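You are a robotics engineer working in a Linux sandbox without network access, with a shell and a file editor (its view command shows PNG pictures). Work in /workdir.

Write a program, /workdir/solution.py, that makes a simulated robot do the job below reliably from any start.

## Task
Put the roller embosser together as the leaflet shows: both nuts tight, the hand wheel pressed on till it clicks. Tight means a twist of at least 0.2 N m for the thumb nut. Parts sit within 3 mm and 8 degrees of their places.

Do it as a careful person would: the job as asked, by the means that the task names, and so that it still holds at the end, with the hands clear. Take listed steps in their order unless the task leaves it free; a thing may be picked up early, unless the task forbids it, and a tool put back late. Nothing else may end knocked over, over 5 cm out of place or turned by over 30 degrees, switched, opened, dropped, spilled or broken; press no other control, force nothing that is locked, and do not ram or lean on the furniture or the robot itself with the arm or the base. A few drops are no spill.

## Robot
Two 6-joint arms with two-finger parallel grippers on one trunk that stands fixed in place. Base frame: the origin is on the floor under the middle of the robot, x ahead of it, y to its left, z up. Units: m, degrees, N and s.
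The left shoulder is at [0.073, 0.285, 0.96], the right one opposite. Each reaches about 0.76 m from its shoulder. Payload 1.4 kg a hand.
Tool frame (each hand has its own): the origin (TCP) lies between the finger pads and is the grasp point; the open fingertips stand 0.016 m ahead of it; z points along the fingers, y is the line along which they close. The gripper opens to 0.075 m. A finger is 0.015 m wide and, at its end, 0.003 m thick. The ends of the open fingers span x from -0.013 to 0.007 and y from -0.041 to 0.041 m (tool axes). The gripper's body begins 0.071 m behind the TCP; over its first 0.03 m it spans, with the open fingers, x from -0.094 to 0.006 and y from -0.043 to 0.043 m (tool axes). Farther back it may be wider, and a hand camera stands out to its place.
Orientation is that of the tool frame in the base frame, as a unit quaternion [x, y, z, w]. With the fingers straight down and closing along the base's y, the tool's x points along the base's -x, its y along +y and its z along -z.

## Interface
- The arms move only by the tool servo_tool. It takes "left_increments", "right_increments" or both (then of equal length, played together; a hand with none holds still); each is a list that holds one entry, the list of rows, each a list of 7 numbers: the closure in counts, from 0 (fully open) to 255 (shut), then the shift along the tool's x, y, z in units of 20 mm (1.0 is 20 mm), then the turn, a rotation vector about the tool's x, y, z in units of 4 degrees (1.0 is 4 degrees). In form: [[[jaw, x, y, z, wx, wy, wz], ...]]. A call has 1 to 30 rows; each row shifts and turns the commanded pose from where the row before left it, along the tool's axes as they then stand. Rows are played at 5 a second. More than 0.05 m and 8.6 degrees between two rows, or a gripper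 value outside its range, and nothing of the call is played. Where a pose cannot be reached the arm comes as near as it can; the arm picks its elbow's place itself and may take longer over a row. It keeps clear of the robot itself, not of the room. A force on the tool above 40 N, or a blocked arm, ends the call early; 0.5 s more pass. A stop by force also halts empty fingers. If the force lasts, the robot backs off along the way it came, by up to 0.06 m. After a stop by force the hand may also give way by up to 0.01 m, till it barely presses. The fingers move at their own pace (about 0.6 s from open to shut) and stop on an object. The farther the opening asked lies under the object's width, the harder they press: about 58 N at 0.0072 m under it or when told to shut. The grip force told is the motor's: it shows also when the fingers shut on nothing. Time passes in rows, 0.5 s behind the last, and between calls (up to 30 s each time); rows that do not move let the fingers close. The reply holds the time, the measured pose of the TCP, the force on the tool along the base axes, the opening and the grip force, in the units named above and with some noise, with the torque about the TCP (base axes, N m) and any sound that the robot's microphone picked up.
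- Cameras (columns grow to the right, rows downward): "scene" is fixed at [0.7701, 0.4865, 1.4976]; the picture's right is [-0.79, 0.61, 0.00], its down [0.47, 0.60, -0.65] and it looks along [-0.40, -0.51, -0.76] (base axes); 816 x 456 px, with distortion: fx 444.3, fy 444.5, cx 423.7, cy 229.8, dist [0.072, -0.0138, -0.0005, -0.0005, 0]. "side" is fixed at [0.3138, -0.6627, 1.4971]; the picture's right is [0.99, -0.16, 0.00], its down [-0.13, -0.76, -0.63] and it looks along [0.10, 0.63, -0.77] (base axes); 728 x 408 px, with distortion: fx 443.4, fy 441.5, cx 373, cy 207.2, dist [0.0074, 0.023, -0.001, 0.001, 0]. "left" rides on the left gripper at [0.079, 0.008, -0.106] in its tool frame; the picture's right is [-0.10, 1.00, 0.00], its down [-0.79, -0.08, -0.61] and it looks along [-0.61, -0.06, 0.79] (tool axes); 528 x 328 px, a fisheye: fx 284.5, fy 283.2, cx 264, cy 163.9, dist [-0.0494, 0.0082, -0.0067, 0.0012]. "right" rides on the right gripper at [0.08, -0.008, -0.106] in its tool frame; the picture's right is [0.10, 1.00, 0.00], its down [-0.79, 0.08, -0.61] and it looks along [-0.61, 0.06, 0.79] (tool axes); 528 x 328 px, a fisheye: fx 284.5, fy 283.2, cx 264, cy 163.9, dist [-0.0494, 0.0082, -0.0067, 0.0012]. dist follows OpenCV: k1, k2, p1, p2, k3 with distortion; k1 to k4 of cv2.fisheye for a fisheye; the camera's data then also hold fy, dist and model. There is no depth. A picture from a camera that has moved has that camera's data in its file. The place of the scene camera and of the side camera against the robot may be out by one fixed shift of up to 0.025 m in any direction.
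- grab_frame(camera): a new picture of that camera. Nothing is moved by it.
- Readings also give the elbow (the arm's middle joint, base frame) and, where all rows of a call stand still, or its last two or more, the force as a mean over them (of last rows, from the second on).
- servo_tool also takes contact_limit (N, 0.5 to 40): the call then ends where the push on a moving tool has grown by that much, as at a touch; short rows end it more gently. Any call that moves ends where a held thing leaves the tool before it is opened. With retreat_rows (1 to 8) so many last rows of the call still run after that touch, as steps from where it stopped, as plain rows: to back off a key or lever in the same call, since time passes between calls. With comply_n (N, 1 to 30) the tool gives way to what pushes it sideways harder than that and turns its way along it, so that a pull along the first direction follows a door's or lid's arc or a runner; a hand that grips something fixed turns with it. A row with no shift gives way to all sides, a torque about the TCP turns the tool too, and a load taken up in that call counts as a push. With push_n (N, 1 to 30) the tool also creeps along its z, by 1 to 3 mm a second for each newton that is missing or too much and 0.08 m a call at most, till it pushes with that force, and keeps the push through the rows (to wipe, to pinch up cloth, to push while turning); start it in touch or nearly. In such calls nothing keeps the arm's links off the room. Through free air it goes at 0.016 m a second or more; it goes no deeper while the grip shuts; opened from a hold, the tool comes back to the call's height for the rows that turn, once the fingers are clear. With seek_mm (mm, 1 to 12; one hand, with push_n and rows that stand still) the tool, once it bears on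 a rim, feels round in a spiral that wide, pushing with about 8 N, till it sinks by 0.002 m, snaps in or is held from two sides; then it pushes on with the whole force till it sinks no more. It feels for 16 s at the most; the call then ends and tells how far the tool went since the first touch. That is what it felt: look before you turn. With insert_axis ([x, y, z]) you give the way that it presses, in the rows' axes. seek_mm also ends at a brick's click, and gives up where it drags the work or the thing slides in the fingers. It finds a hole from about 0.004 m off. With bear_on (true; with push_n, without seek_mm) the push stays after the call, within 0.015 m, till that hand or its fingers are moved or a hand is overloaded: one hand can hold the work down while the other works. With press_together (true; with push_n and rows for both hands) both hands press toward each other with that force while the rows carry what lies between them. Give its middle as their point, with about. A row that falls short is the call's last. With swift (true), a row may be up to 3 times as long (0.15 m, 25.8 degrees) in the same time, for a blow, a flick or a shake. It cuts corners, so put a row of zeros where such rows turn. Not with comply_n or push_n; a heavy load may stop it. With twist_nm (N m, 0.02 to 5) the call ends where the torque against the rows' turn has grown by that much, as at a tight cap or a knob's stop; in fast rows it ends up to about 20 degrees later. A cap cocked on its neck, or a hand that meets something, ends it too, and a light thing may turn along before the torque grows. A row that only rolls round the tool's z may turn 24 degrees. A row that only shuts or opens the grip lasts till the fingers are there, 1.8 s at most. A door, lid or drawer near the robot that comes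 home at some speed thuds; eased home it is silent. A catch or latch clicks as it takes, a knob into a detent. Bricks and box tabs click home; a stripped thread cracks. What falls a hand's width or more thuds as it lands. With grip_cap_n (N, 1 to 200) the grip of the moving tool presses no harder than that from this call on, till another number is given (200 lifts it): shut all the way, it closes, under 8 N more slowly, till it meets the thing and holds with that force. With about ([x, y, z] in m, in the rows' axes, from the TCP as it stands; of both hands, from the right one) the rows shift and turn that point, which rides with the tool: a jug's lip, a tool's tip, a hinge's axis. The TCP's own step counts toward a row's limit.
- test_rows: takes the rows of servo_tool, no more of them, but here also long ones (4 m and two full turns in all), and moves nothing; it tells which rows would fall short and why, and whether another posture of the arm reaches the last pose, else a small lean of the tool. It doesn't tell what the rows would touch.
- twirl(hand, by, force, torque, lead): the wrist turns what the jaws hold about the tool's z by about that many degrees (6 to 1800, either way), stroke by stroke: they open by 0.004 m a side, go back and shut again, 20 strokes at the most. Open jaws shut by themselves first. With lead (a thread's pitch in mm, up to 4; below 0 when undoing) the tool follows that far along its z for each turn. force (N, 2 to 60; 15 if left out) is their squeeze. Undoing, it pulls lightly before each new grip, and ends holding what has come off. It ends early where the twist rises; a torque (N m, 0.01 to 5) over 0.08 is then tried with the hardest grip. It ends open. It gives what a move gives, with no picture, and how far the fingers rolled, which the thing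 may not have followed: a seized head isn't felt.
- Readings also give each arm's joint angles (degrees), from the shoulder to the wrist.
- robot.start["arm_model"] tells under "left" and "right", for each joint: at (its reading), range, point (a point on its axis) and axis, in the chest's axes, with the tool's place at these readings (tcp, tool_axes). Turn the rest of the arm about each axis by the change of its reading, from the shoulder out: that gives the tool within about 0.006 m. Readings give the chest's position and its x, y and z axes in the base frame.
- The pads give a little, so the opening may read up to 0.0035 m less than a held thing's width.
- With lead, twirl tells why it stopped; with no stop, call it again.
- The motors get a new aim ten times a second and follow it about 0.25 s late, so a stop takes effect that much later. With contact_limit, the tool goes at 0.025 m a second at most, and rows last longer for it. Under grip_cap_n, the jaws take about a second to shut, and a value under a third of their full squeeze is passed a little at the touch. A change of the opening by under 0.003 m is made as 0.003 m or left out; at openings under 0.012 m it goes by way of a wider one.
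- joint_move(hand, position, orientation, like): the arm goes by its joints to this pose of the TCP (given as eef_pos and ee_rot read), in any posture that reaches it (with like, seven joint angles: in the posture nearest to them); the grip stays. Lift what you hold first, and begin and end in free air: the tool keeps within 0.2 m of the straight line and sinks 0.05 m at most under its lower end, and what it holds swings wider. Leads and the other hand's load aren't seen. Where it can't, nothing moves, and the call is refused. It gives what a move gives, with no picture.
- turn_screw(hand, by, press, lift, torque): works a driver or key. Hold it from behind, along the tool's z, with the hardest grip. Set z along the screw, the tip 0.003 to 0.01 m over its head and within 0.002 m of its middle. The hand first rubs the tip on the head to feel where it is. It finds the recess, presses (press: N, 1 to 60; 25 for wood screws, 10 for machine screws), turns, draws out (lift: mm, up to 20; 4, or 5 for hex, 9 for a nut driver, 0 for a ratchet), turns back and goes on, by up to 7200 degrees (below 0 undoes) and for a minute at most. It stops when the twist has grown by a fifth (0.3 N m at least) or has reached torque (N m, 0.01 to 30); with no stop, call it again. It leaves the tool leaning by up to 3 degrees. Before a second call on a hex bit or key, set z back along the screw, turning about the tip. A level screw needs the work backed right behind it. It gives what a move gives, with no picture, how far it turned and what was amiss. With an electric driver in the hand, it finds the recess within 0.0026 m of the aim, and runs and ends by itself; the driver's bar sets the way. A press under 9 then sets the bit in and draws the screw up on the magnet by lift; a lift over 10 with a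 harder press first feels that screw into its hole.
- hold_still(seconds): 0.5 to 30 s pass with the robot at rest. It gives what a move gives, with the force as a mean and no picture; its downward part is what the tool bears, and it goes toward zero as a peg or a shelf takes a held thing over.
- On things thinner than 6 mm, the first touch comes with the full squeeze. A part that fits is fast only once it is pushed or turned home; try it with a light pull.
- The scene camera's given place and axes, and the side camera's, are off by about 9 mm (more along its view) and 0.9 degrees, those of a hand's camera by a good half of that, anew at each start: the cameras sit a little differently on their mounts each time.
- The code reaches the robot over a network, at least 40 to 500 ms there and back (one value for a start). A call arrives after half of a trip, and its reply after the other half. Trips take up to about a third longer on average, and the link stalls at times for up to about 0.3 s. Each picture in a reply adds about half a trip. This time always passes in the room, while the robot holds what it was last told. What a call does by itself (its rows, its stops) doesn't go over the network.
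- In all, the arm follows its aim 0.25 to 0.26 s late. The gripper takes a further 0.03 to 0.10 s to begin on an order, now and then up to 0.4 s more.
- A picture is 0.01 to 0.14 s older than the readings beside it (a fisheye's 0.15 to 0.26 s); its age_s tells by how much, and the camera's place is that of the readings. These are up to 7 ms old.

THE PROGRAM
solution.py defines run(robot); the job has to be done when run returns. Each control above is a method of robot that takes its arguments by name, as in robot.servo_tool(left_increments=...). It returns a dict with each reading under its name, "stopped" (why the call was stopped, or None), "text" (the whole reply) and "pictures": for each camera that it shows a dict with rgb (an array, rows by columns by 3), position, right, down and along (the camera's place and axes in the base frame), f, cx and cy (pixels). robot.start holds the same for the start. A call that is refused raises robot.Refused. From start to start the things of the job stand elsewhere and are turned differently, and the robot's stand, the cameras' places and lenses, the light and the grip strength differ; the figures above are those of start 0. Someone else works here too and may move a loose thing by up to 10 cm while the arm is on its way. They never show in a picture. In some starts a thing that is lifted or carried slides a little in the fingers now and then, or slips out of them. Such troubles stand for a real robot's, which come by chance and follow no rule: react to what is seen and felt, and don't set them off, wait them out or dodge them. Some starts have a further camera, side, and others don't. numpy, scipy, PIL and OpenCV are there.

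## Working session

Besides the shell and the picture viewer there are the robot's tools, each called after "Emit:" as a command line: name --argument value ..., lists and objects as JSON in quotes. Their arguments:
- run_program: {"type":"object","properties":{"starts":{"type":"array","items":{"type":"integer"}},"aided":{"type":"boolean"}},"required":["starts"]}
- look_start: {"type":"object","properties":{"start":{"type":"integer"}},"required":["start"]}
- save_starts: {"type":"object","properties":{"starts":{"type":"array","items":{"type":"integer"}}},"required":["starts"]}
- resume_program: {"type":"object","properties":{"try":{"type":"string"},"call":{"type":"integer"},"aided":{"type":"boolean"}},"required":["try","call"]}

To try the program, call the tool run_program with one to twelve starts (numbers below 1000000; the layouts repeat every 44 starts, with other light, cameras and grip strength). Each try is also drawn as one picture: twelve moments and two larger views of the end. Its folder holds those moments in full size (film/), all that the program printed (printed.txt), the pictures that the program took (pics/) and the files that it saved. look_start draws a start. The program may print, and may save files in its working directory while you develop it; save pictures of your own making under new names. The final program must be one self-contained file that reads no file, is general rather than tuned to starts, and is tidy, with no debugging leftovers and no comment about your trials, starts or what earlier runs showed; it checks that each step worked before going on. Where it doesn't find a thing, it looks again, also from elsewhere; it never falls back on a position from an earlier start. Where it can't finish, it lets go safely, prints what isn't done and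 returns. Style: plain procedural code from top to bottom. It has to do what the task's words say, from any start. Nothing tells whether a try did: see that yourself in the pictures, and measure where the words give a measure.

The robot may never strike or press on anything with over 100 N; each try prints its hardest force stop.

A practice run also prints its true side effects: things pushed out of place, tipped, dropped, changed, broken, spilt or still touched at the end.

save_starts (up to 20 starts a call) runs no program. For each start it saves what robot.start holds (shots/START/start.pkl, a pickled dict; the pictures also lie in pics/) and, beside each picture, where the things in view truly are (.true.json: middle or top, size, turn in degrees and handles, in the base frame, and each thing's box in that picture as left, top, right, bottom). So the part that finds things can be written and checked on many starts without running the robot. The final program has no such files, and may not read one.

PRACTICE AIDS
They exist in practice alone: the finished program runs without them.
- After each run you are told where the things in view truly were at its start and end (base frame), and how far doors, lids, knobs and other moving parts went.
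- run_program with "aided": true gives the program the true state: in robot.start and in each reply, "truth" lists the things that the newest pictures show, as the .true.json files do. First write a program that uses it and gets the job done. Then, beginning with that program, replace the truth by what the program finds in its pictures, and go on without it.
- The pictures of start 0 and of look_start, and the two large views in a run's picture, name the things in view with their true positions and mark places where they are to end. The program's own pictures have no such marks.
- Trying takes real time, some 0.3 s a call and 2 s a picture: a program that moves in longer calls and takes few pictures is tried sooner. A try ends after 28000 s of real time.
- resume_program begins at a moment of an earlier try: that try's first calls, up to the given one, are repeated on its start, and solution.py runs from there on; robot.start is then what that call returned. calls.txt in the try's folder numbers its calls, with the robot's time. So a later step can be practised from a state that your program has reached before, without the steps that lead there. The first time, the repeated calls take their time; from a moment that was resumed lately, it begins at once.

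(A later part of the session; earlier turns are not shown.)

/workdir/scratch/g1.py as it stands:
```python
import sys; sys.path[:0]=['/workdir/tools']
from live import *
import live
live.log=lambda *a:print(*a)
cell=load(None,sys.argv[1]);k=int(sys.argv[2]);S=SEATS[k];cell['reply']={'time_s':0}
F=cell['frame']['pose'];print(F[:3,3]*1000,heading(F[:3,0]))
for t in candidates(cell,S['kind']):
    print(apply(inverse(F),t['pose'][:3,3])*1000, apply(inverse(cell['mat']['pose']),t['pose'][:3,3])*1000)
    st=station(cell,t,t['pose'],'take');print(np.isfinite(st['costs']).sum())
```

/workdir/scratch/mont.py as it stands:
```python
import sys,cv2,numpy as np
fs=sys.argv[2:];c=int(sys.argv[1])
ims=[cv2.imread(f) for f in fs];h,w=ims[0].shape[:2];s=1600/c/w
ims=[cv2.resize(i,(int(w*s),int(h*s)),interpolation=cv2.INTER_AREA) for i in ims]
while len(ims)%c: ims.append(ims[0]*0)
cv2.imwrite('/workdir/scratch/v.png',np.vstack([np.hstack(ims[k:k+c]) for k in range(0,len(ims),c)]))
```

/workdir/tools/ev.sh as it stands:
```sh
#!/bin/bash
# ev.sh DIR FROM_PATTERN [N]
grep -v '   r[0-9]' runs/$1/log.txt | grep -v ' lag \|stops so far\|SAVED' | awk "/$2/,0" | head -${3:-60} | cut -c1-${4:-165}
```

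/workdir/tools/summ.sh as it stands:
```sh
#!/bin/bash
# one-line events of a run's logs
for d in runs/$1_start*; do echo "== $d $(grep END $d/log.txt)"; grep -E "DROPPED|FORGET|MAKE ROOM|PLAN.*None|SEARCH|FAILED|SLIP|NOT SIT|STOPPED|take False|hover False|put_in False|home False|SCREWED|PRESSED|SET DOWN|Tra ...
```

```bash
cd /workdir; tools/summ.sh 040 150 | awk '/start648/,0' | grep -v "SCREWED True\|PRESSED True\|snap"; tools/ev.sh 040_start623 'SEAT 14' 32 190
```

```text
== runs/040_start648 [577] END t=918 cpu 59
[48] SET DOWN
[86] SET DOWN
[290] DOES NOT SIT
[509] SET DOWN
== runs/040_start650 [411] END t=656 cpu 118
[27] hover False 0.07 [-15.7  -12.92  -1.19   0.    -0.    88.72] match 0.74 beyond [-0.16  0.39  0.08  0.06  0.02 -0.  ]
[27] FORGET double [364.35 -15.83 761.94]
[27] SEARCH double [ 0.36 -0.02  0.75] t=55
[32] SEARCHED double 0 t=64 [(array([383.,  72., 762.]), 0)] true [(array([383.,  74., 764.]), 0)]
[40] NOTE heard: thud
[78] SET DOWN
[92] SET DOWN
[172] hover False 0.28 [ -2.9    4.82   6.6   81.53 -44.63 -43.28] match 0.61 beyond [ 0.65  0.09 -0.01  0.08 -0.   -0.09]
[172] FORGET double [380.25  77.24 768.76]
[172] SEARCH double [0.38 0.08 0.75] t=281
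[203] SEARCHED double 0 t=327 [(array([ 295., -356.,  754.]), 90)] true []
[205] hover False 0.18 [ 5.23 -3.67  0.04  0.    0.    0.71] match 0.68 beyond [-1.14  1.51 -0.06  0.22  0.18  0.3 ]
[205] FORGET double [ 300.68 -359.57  754.01]
[205] SEARCH double [ 0.3  -0.36  0.75] t=332
[209] SEARCHED double 0 t=338 [(array([292.,  66., 753.]), 0)] true [(array([ 197., -371.,    9.]), 90)]
[212] hover False 0.10 [  0.09   6.09  -5.53 -67.49 -68.83 -62.57] match 0.61 beyond [ 1.93  0.61  0.12  0.08 -0.41  0.01]
[212] FORGET double [291.99  71.62 747.45]
[212] SEARCH double [0.29 0.07 0.75] t=346
[316] SEARCHED double 1 t=505 [(array([ 562., -360.,  752.]), 0)] true []
[316] SEARCH double None t=505
[410] SEARCHED double 1 t=652 [(array([ 562., -360.,  752.]), 0)] true [(array([ 197., -371.,    9.]), 90), (array([434., -77., 802.]), 0)]
== runs/040_start651 [577] END t=927 cpu 46
[327] SET DOWN
== runs/040_start652 [533] END t=868 cpu 101
[393] STOPPED servo_tool stopped in row 1 (right hand): the arm was blocked; the commanded pose is now the measured one
[419] STOPPED servo_tool stopped in row 1 (right hand): the arm was blocked; the commanded pose is now the measured one
[435] STOPPED servo_tool stopped in row 7 (right hand): the held thing left the tool; the commanded pose is now the measured one
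[435] SLIP lag [-0.  0.  0.  0.  0.  0.] F [-1.2, -0.9, 0.2] T [0.01, 0.01, -0.03] w 0.0 stopped in row 7 (right hand): the held thing left the tool; 
[486] SET DOWN
[519] PLAN wheel t=796 cpu 10.6 None
[519] FORGET wheel [439.82 -47.11 774.08]
[519] SEARCH wheel [ 0.44 -0.05  0.75] t=796
[524] SEARCHED wheel 0 t=816 [(array([441., -48., 774.]), 0)] true [(array([439., -50., 773.]), 90)]
[524] PLAN wheel t=816 cpu 10.2 None
[524] MAKE ROOM
[524] PLAN wheel t=816 cpu 10.2 None
[524] FORGET wheel [440.77 -48.   773.9 ]
[524] SEARCH wheel [ 0.44 -0.05  0.75] t=816
[528] SEARCHED wheel 0 t=840 [(array([441., -48., 774.]), 0)] true [(array([439., -50., 773.]), 90)]
[528] PLAN wheel t=840 cpu 10.3 None
[528] MAKE ROOM
[528] PLAN wheel t=840 cpu 10.0 None
[528] FORGET wheel [441.01 -47.84 773.84]
[528] SEARCH wheel [ 0.44 -0.05  0.75] t=840
[532] SEARCHED wheel 0 t=865 [(array([441., -48., 774.]), 0)] true [(array([439., -50., 773.]), 90)]
== runs/040_start653 [551] END t=910 cpu 53
[30] SURVEY t=57 fra60 bri66 rub39 flo49 fee65 whe66 pad54 pad65 hal55 hal51 hal53 hal55 dou55 dou54 nut82 missing ['nut']
[39] SET DOWN
[384] SEARCH nut None t=606
[406] SEARCHED nut 0 t=638 [(array([ 619., -292.,  743.]), 0)] true [(array([ 618., -293.,  745.]), 0), (array([457., -10., 855.]), 0)]
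[478] SET DOWN
== runs/040_start654 [503] END t=812 cpu 46
[33] SET DOWN
[272] SET DOWN
== runs/040_start656 [551] END t=1038 cpu 48
[275] hover False 0.06 [ 14.79  13.36   9.59  35.91 -89.92  64.52] match 0.60 beyond [-0.29 -0.11  0.15  0.13  0.07 -0.12]
[275] FORGET pad [ 476.8  -180.64  762.34]
[275] SEARCH pad [ 0.48 -0.18  0.75] t=469
[279] SEARCHED pad 0 t=475 [(array([ 486., -128.,  752.]), 0)] true [(array([ 352., -140.,  755.]), 0), (array([ 486., -126.,  755.]), 0)]
[504] ==== SEAT 14 hand wheel t=760
[504] PLAN wheel t=760 cpu 0.1 right cost 19 moves 1 rise 0.0 open 62 w 48 skew 0
[506] hover True 0.52 [ 0.26  1.32 -0.13 -0.    0.   -0.03] match 0.81 beyond [-0.75  0.32 -0.41  0.01  0.14  0.06]
[513] take True w 46.2 [ 0.7   0.   -1.37  0.    0.08  0.  ]
[516] look F0.70 [-0.06 -0.54 -0.08] P0.43/360 slip [ 2.33 -0.05  0.79 -0.07 -0.42  0.39] at [49.56 -1.27 -3.17 -1.61 -1.81 -0.02] true []
[519] look F0.58 [1.77 0.65 0.32] P0.49/233 slip [ 0.92  0.03  1.42  0.03 -2.47 -0.13] at [23.53  1.87 -2.56 -0.22 -1.87  1.08] true []
[526]   enter 14.0 -> 9.1
[527]   slide_down 2.0 -> 0.4
[528] look F0.59 [-0.36 -0.88 -0.19] P0.00/0 slip [ 0.92  0.03  1.42  0.03 -2.47 -0.13] at [ 1.52  0.08  0.46  0.79 -0.48  0.05] true [(array([0.6, 0. , 0. ]), 92)]
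[528]   home True [0.08 0.46 1.52]
[530] put_in True
[532] look F0.51 [ 0.71 -1.47 -0.16]
[532] CHECK true [(array([ 0.1, -0.9, -1. ]), 90)]
[532]   fit False 0.25 c0.06 [ 0.3   0.34 -0.08  0.    0.12  0.06]
[532]   fit False 0.09 c0.11 [ 8.15  0.24 -0.12 -0.   -0.01  0.08]
[534] look F0.47 [-0.51  0.29 -0.07]
[534] CHECK true [(array([ 0.1, -0.9, -1. ]), 90)]
[534]   fit False 0.26 c0.09 [ 0.1   0.33  0.07  0.   -0.02 -0.01]
[534]   fit False 0.08 c0.06 [13.57  0.18 -0.04 -0.    0.13 -0.08]
[536] look F0.50 [-1.08  0.39 -0.01]
[536] CHECK true [(array([ 0.1, -0.9, -1. ]), 90)]
[536]   fit False 0.21 c0.25 [-0.13  0.11  0.41 -0.   -0.22  0.09]
[536]   fit False 0.10 c0.13 [13.28  0.24  0.25  0.   -0.2   0.15]
[536] FORGET wheel [355.76 117.17 784.98]
[536] SEARCH wheel [0.36 0.12 0.75] t=804
[569] SEARCHED wheel 0 t=850 [(array([375., 127., 772.]), 25)] true [(array([355., 121., 786.]), 90)]
[569] DOES NOT SIT
[569] PLAN wheel t=850 cpu 2.8 right cost 80 moves 2 rise 0.0 open 57 w 48 skew 0
[572] hover True 0.43 [ 4.3   0.52 -0.46  4.35  2.07 -0.23] match 0.60 beyond [ 0.58  0.53 -0.41  0.29  0.15 -0.08]
[575] TRAVEL FAILED right [ -6.13  -7.08 -17.67  -2.76   1.81   0.47]
[578] STOPPED servo_tool stopped in row 2 (right hand): the arm was blocked (hand on something outside); the commanded pose is now the measured one
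[581] STOPPED servo_tool stopped in row 3 (right hand): the arm was blocked (hand on something outside); the commanded pose is now the measured one
```

```bash
cd /workdir; python scratch/mont.py 2 runs/040_start623/53[246]_check_wheel.jpg runs/040_start623/528_wheel.jpg
```

```text
(no output)
```

View /workdir/scratch/v.png

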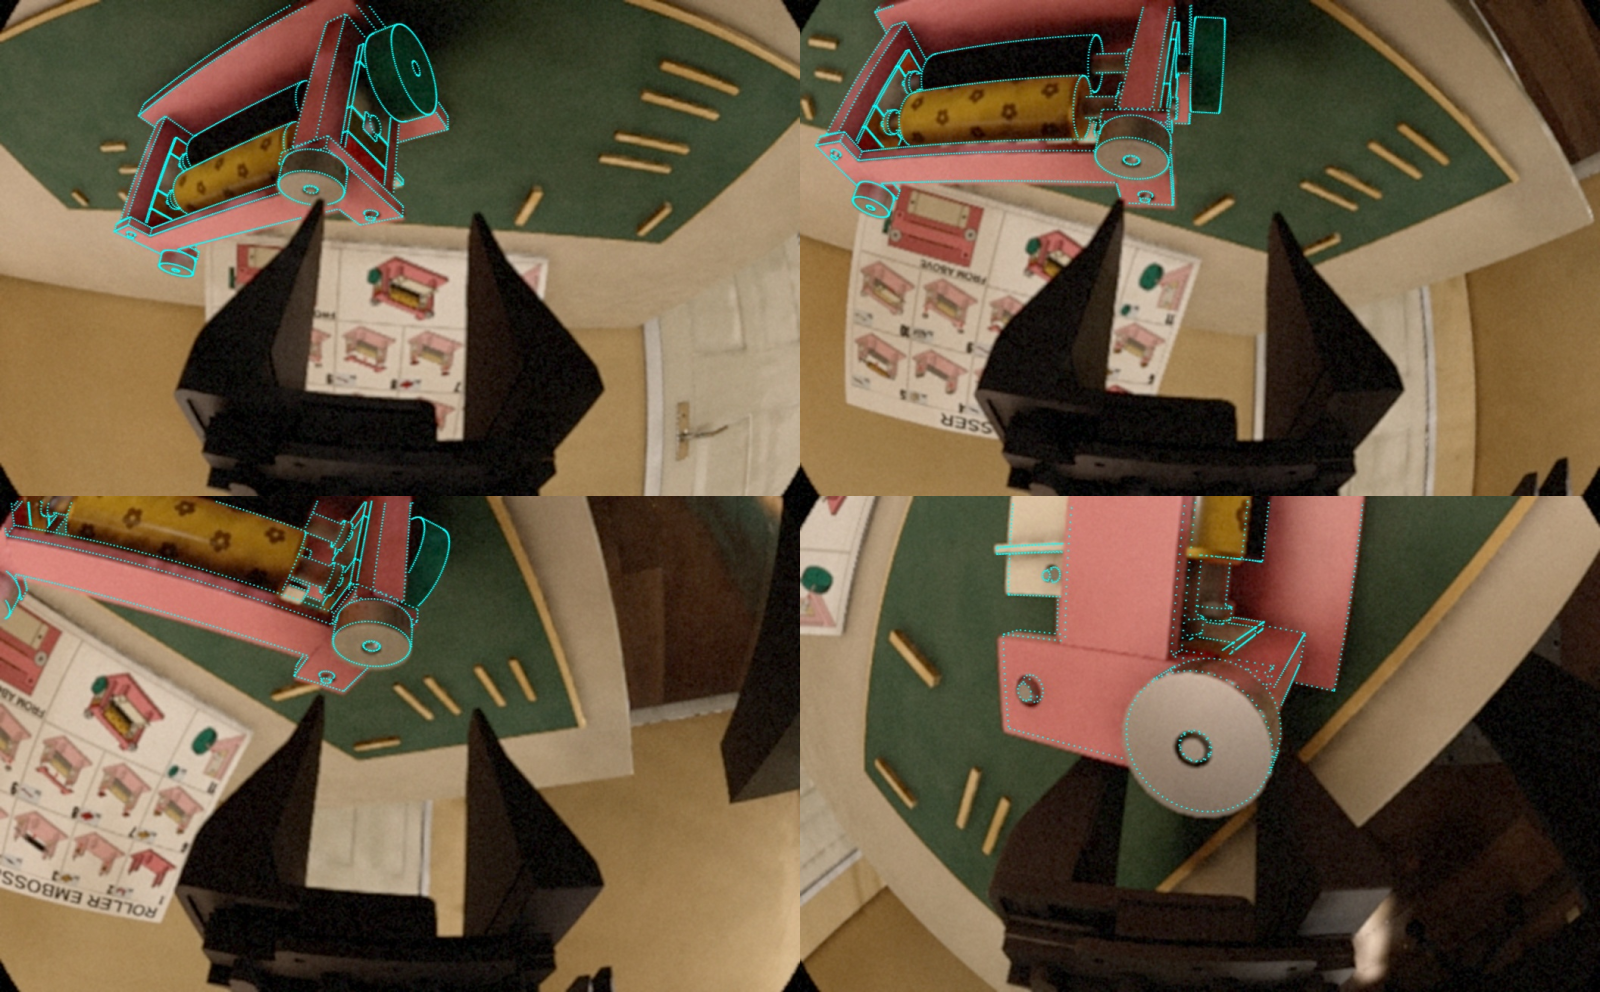

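```bash
cd /workdir; export OMP_NUM_THREADS=1 OPENBLAS_NUM_THREADS=1; sed -n 1,40p runs/040_start650/log.txt | cut -c1-190; grep -A14 '^\[3[3-9]\]\|^\[4[0-9]\]' runs/040_start650/moves.txt | awk '!s[$0]++' | head -32; ls runs/040_start650/*.jpg | head -12; python scratch/g1.py runs/040_start652/room524.pkl 14; grep -n "FRAME AT\|DRAG\|dragged" runs/040_start652/log.txt
```

```text
[24] SURVEY t=27 fra58 bri64 rub41 flo45 fee63 whe64 pad52 pad49 hal49 hal51 hal44 hal52 dou54 dou54 nut80 nut65 missing []
[24] SAVED surveyed
[24] ASIDE double
[27] hover False 0.07 [-15.7  -12.92  -1.19   0.    -0.    88.72] match 0.74 beyond [-0.16  0.39  0.08  0.06  0.02 -0.  ]
[27] FORGET double [364.35 -15.83 761.94]
[27] SEARCH double [ 0.36 -0.02  0.75] t=55
[27] SAVED search27
[32] SEARCHED double 0 t=64 [(array([383.,  72., 762.]), 0)] true [(array([383.,  74., 764.]), 0)]
[34] look F0.56 [ 0.72 -0.24 -0.1 ]
[34] DRAG right 38 0.06 [-120.67   31.66    0.     -0.     -0.    102.78]
[35]        lag [-0.62  0.36  1.99  0.11 -0.05  0.05] F [-8.8, -5.2, -1.2] T [-0.04, -0.09, 0.03] w 0.0749 
[36]        lag [-0.53  0.41  3.84  0.09 -0.34  0.07] F [-6.7, -4.0, -0.7] T [0.05, 0.01, 0.01] w 0.0749 
[37]        lag [-0.43  0.51  3.44  0.28 -0.08  0.06] F [-2.53, -1.16, 0.35] T [0.14, -0.18, 0.04] w 0.06 
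[39]        lag [  2.17  11.98 -17.74   2.72   0.24  -2.54] F [0.1, 2.1, -6.3] T [-0.24, 0.3, -0.56] w 0.06 
[40] NOTE heard: thud
[40]        lag [  2.44  17.98 -17.64   3.62   0.21  -2.39] F [9.8, 9.0, -7.3] T [-0.2, 0.38, -0.6] w 0.06 
[41]        lag [ -0.48  16.73 -18.04   3.23   0.68  -2.1 ] F [6.1, 7.4, -8.4] T [-0.39, 0.14, -0.59] w 0.06 
[42]        lag [ 0.06  0.37  3.46  1.26  0.38 -0.34] F [-4.6, -4.6, 0.8] T [0.73, -0.44, 0.08] w 0.06 
[43]        lag [ 0.46 -0.13  3.56  1.36  0.32 -0.6 ] F [0.4, 0.05, -0.13] T [-0.02, 0.01, 0.02] w 0.0749 
[44]        lag [-0.29 -0.54 -3.17 -0.33  0.35 -0.22] F [-4.5, -4.7, -2.2] T [0.05, -0.01, 0.02] w 0.0749 
[44] dragged, short by [ 3.59 -0.19  0.    0.09 -0.07 -0.25]
[47] fit_frame True [ 1.3  -1.24  0.   -0.    0.   -0.82]
[47] FRAME AT [406.81  -0.28 746.89] 121.42461468599832 t=95
[47] SAVED placed
[47] ==== SEAT 0 lower half bearing t=95
[47] PLAN half t=95 cpu 0.3 right cost 19 moves 1 rise 10.2 open 33 w 19 skew 0
[50] hover True 0.54 [ 0.12  0.18 -0.06 -0.    0.   -0.04] match 0.69 beyond [-1.06 -0.26 -0.41  0.    0.18 -0.13]
[57] take True w 18.2 [ 0.07  0.    0.48  0.   -0.11  0.  ]
[59] look F0.57 [-0.05  0.62  0.18] P0.43/402 slip [-1.29  0.1   1.04  0.03 -0.35 -0.12] at [-1.62 -0.89 88.11 -0.37  0.64 -0.32] true []
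[61]    r1  -3.5 [ 0.77  0.1  74.61 -0.01 -0.14  0.11] [-3.3, -1.8, 1.1]
[62]    r1  -3.5 [ 0.41  0.15 70.91  0.02 -0.03  0.1 ] [-1.4, 0.3, 0.1]
[63]    r1  -3.5 [-0.31 -0.29 68.74 -0.23 -0.08  0.1 ] [0.6, 0.2, 0.3]
[63]   enter 71.0 -> 68.7
[64]    r1 -18.0 [ 0.67 -0.53 49.39 -0.12 -0.11  0.11] [-2.1, -1.5, 1.3]
[65]    r1 -18.0 [ 0.02 -0.93 31.86 -0.12 -0.11  0.11] [-0.3, -0.2, 0.4]
[66]    r1 -18.0 [ 0.3  -1.1  13.31  0.02 -0.03  0.1 ] [-5.1, -4.3, -0.2]
[67]    r1  -8.6 [-0.03 -1.21  5.09  0.13 -0.06  0.1 ] [-5.1, -2.6, 0.4]
[67]   slide_down 10.2 -> 5.1
[67]   home True [-0.03 -1.21  5.09]
[69] put_in True
[33] r [441.1 -42.2 884.4] tilt 6 F [-3.2, -1.4, -0.3] w 74.9
[35] r [444.7 -43.  865. ] tilt 1 F [-8.8, -5.2, -1.2] w 74.9
[36] r [444.3 -42.2 823.9] tilt 1 F [-6.7, -4.0, -0.7] w 74.9
[37] r [444.4 -42.1 823.5] tilt 2 F [-2.2, -0.3, -0.2] w 60.0
[38] r [380.9 -69.6 824.9] tilt 3 F [2.1, -1.7, -9.5] w 60.0
[39] r [440.1 -68.7 824.1] tilt 4 F [0.1, 2.1, -6.3] w 60.0
[40] r [438.7 -74.2 824.2] tilt 5 F [9.8, 9.0, -7.3] w 60.0
[41] r [435.2 -83.5 823.8] tilt 4 F [6.1, 7.4, -8.4] w 60.0
[42] r [434.8 -79.9 821.4] tilt 3 F [-4.6, -4.6, 0.8] w 60.0
[43] r [435.2 -80.4 821.5] tilt 3 F [0.2, -0.2, -0.2] w 74.9
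[44] r [435.8 -81.8 880.7] tilt 2 F [-4.5, -4.7, -2.2] w 74.9
[45] r [ 309.9 -389.4 1018.4] tilt 9 F [1.8, -0.6, 1.9] w 74.9
[46] l [388.   21.2 927.7] tilt 7 F [-1.5, 1.4, -0.7] w 13.4
[48] l [ 309.6  389.6 1017.4] tilt 9 F [-0.4, -1.3, -2.3] w 13.4
[49] r [ 448.9 -297.3  808.4] tilt 9 F [0.3, 0.0, 0.6] w 39.8
[51] r [ 443.7 -296.1  781.2] tilt 9 F [0.5, -0.8, 2.2] w 32.9
[52] r [ 444.7 -295.8  781.3] tilt 9 F [-1.7, -0.9, 0.6] w 32.9
[53] r [ 446.8 -296.8  782.2] tilt 9 F [-0.1, -0.3, 0.9] w 32.9
[54] r [ 446.1 -300.4  766.5] tilt 9 F [-1.8, -0.6, 0.9] w 32.9
[55] r [ 446.6 -299.6  765.6] tilt 9 F [-3.4, -0.7, 0.2] w 32.9
[56] r [ 446.8 -299.5  765.8] tilt 9 F [-0.4, -0.5, 0.8] w 18.2
[57] r [ 444.9 -299.2  791.7] tilt 9 F [0.3, 1.0, -1.1] w 18.2
[58] r [432.6 -79.7 879.1] tilt 9 F [0.9, 0.4, -0.1] w 18.2
[60] r [431.4 -79.7 869.1] tilt 9 F [2.6, 1.6, -0.5] w 18.2
[61] r [430.5 -78.3 865.7] tilt 9 F [-3.3, -1.8, 1.1] w 18.2
[62] r [430.6 -78.6 862. ] tilt 9 F [-1.4, 0.3, 0.1] w 18.2
[63] r [431.3 -79.  859.8] tilt 9 F [0.6, 0.2, 0.3] w 18.2
[64] r [430.8 -78.  840.5] tilt 9 F [-2.1, -1.5, 1.3] w 18.2
[65] r [431.3 -78.3 823. ] tilt 9 F [-0.3, -0.2, 0.4] w 18.2
runs/040_start650/027_hover_double.jpg
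runs/040_start650/034_look.jpg
runs/040_start650/047_frame.jpg
runs/040_start650/050_hover_half.jpg
runs/040_start650/059_half.jpg
runs/040_start650/071_check_half.jpg
runs/040_start650/073_hover_half.jpg
runs/040_start650/087_hover_half.jpg
runs/040_start650/102_hover_half.jpg
runs/040_start650/110_half.jpg
runs/040_start650/122_check_half.jpg
runs/040_start650/125_hover_rubber.jpg
[391.28 120.36 749.14] 131.14770522721724
[-159.35   73.51   24.74] [  26.61 -190.99   24.17]
329
4:[27] DRAG left 37 0.012 [ 44.53   7.59   0.     0.     0.   132.  ]
13:[36] dragged, short by [-3.18 -2.25  0.   -0.03 -0.07  0.79]
15:[38] FRAME AT [409.31 129.02 749.14] 120.4709093701704 t=76
```

```bash
cd /workdir; wc -l src/*.py; cat src/p_build.py src/n_check.py
```

```text
   189 src/a_geom.py
   102 src/b_track.py
    93 src/c_arm.py
   106 src/d_parts.py
   188 src/e_fit.py
    94 src/f_find.py
   303 src/g_detect.py
   204 src/h_robot.py
   197 src/j_survey.py
   326 src/k_plan.py
   231 src/l_handle.py
   152 src/m_frame.py
   164 src/m_seat.py
    69 src/n_check.py
    90 src/n_nuts.py
    46 src/o_wheel.py
    98 src/p_build.py
  2652 total


# ---------------------------------------------------------------- the assembly, step by step

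def candidates(cell, kind):
    """The parts of a kind that may go in next: one that is stuck on its way in, or else the loose ones."""
    things = [thing for thing in cell["things"] if thing["kind"] == kind]
    return [thing for thing in things if thing["seat"] and "stuck" in thing["seat"]] or [thing for thing in things if not thing["seat"]]


def next_move(cell, place):
    """The next move that brings a part nearer to this place. Where there is none, looks again and makes room."""
    for attempt in range(5):
        if not candidates(cell, place["kind"]):
            search(cell, place["kind"])
        things = candidates(cell, place["kind"])
        if not things:
            raise Trouble("no " + place["name"] + " was found")
        plan = plan_move(cell, things, cell["frame"]["pose"] @ place["pose"])
        if plan:
            return plan
        (make_room if attempt % 2 else look_for)(cell, things[0])
    raise Trouble("the " + place["name"] + " can't be taken where it lies")


def make_move(cell, plan, place):
    """Takes the part, and lays it down anew or puts it in. Returns whether it may now be in its place."""
    arm, thing = plan["arm"], plan["thing"]
    try:
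        if not pick_up(cell, plan):
            return bool(thing["seat"])
        if plan["final"] and put_in(cell, plan, place["pose"]):
            return True
        set_down(cell, arm, arm["way back"] if plan["final"] else plan["release"])
    except Slip:
        let_go(cell, arm, plan["opening"], 0.02 * Z)
        if np.linalg.norm((thing["pose"] - cell["frame"]["pose"] @ place["pose"])[:2, 3]) < 0.03:
            return True
        look_for(cell, thing)
        return False
    if plan["final"]:
        find_frame(cell)
        bring_frame(cell)
    return False


def make_tight(cell, nut, place):
    """Screws a nut down till it is tight and seen to be down. Returns False if it has come off its stud."""
    nut["turns"] = 0.0
    for _ in range(4):
        arm, tight = screw_down(cell, nut)
        if sits(cell, arm, nut, place) and tight:
            return True
        if not any(thing is nut for thing in cell["things"]):
            return False
        nut["seat"] = place
    raise Trouble("a thumb nut did not get tight")


def make_click(cell, wheel, place):
    """Presses the hand wheel till it clicks. Returns False if it is no longer on its stub."""
    for attempt in range(8):
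        if press_wheel(cell, attempt):
            return True
        if attempt == 3 and not sits(cell, best_viewer(cell, wheel["pose"][:3, 3]), wheel, place, True):
            return False
    raise Trouble("the hand wheel did not click home")


def fit_part(cell, place):
    """Brings a part to its place in the frame and makes it fast there, beginning anew after a mishap."""
    make_fast = {"nut": make_tight, "wheel": make_click}.get(place["kind"])
    cell["clicked"] = False
    for arm in cell["arms"]:
        arm["shunned"] = []
    for _ in range(16):
        plan = next_move(cell, place)
        if make_move(cell, plan, place) and sits(cell, plan["arm"], plan["thing"], place, bool(make_fast)):
            if not make_fast or make_fast(cell, plan["thing"], place):
                return
    raise Trouble("the " + place["name"] + " did not go in")


def run(robot):
    cell, done = make_cell(robot), 0
    try:
        survey(cell)
        bring_frame(cell)
        for place in SEATS:
            fit_part(cell, place)
            done += 1
    except (Trouble, robot.Refused) as trouble:
        print("Stopped:", trouble)
        print("Not done:", ", ".join(place["name"] for place in SEATS[done:]))
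    for arm in cell["arms"]:
        if arm["held"]:
            set_down(cell, arm, arm["way back"])
        park(cell, arm)


# ---------------------------------------------------------------- checking that a part sits

# In the frame, brass mirrors the pink round it.
COLOURS_IN_FRAME = dict(COLOURS, half=((0.6, -1.1, -0.6), (0.3, 0.3, 0.6)))
# How far (mm) before their places a nut and the hand wheel stand till they are screwed or pressed home.
STARTED_RISES = {"nut": (6, 7.3), "wheel": (0.5, 2, 3.5, 5)}


def side_view(cell, arm, thing, earlier):
    """A slanting view of a part in the frame, from a new side that shows well how far in it is."""
    go_to_see(cell, arm, thing, guide_axes(thing["kind"]).T[2:] @ cell["frame"]["pose"][:3, :3].T, earlier)
    return look_at_frame(cell, arm)


def stuck_poses(kind, place, least):
    """Poses in the frame in which a part may have stuck on its way in: level or, if it is long, with one end up."""
    rises = np.arange(least + 3.2 * MM, entry_rise(kind, place) + 4 * MM, 2.5 * MM)
    found = [shift(*rise * guide_axes(kind)[:, 2]) @ place for rise in rises]
    if SHAPES[kind]["radius"] > 0.04:
        span = 2 * (FEED_X if kind == "feed" else SLOT_X) * MM
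        found += [shift(z=rise / 2) @ place @ turn(Y, side * np.degrees(rise / span)) for rise in rises[1:] for side in (-1, 1)]
    return found


def colour_share(views, thing, others):
    """The share of a part's visible surface that has its own colour rather than that of the frame or the mat."""
    shares = [[0.0]]
    for view in views:
        points = apply(thing["pose"], thing["shape"]["skin"])
        pixels = project(view["lens"], apply(inverse(view["camera"]), points))
        facing = (thing["shape"]["normals"] @ thing["pose"][:3, :3].T * unit(view["camera"][:3, 3] - points)).sum(1) > 0.3
        shown = facing & in_picture(view, pixels) & ~hidden(view, points + 0.5 * MM * unit(view["camera"][:3, 3] - points), others + [thing])
        features = sample(colour_features(view), pixels)[shown]
        rivals = 0.3 + bell(features, *COLOURS["mat"]) + bell(features, *COLOURS["frame"])
        shares.append(bell(features, *COLOURS_IN_FRAME[thing["kind"]]) > rivals)
    return np.concatenate(shares).mean()


def fit_in_frame(cell, views, thing, poses):
    """The part's best fit close to one of these poses in the frame, marked with whether the views bear it out."""
    kind, others = thing["kind"], [other for other in cell["things"] if other is not thing]
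    spread = spread_of((2 * MM if kind in ROLLERS else 0.6 * MM, 0.6 * MM, 0.5 * MM), 0.8, cell["frame"]["pose"][:3, :3])
    guesses = [make_thing(kind, cell["frame"]["pose"] @ where, spread) for where in poses]
    for guess in guesses:
        adjust(views, [guess], (3, 2, 2), others)
    best = max(guesses, key=lambda guess: guess["support"])
    coloured = colour_share(views, best, others) > 0.5
    best["there"] = best["support"] > 0.17 and coloured or best["support"] > 0.26 and kind not in SLIDERS
    return best


def sits(cell, arm, thing, place, started=False):
    """Whether a part is in its place, or just started on its stud or stub. If it isn't, notes where it is stuck, or looks for it."""
    kind, views = thing["kind"], []
    rises = np.array(STARTED_RISES[kind] if started else (0, 1.3)) * MM
    thing["seat"], thing["pose"] = place, cell["frame"]["pose"] @ place["pose"]
    for lead in (0.06, 0.04, 0.0):
        views.append(side_view(cell, arm, thing, views))
        seated = fit_in_frame(cell, views, thing, [shift(*rise * guide_axes(kind)[:, 2]) @ place["pose"] for rise in rises])
        stuck = fit_in_frame(cell, views, thing, stuck_poses(kind, place["pose"], rises[-1]))
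        if seated["there"] and (seated["support"] > stuck["support"] + lead or not stuck["there"]):
            return True
    if stuck["there"]:
        thing["seat"], thing["pose"] = {"pose": inverse(cell["frame"]["pose"]) @ stuck["pose"], "stuck": True}, stuck["pose"]
    else:
        look_for(cell, thing)
    return False
```

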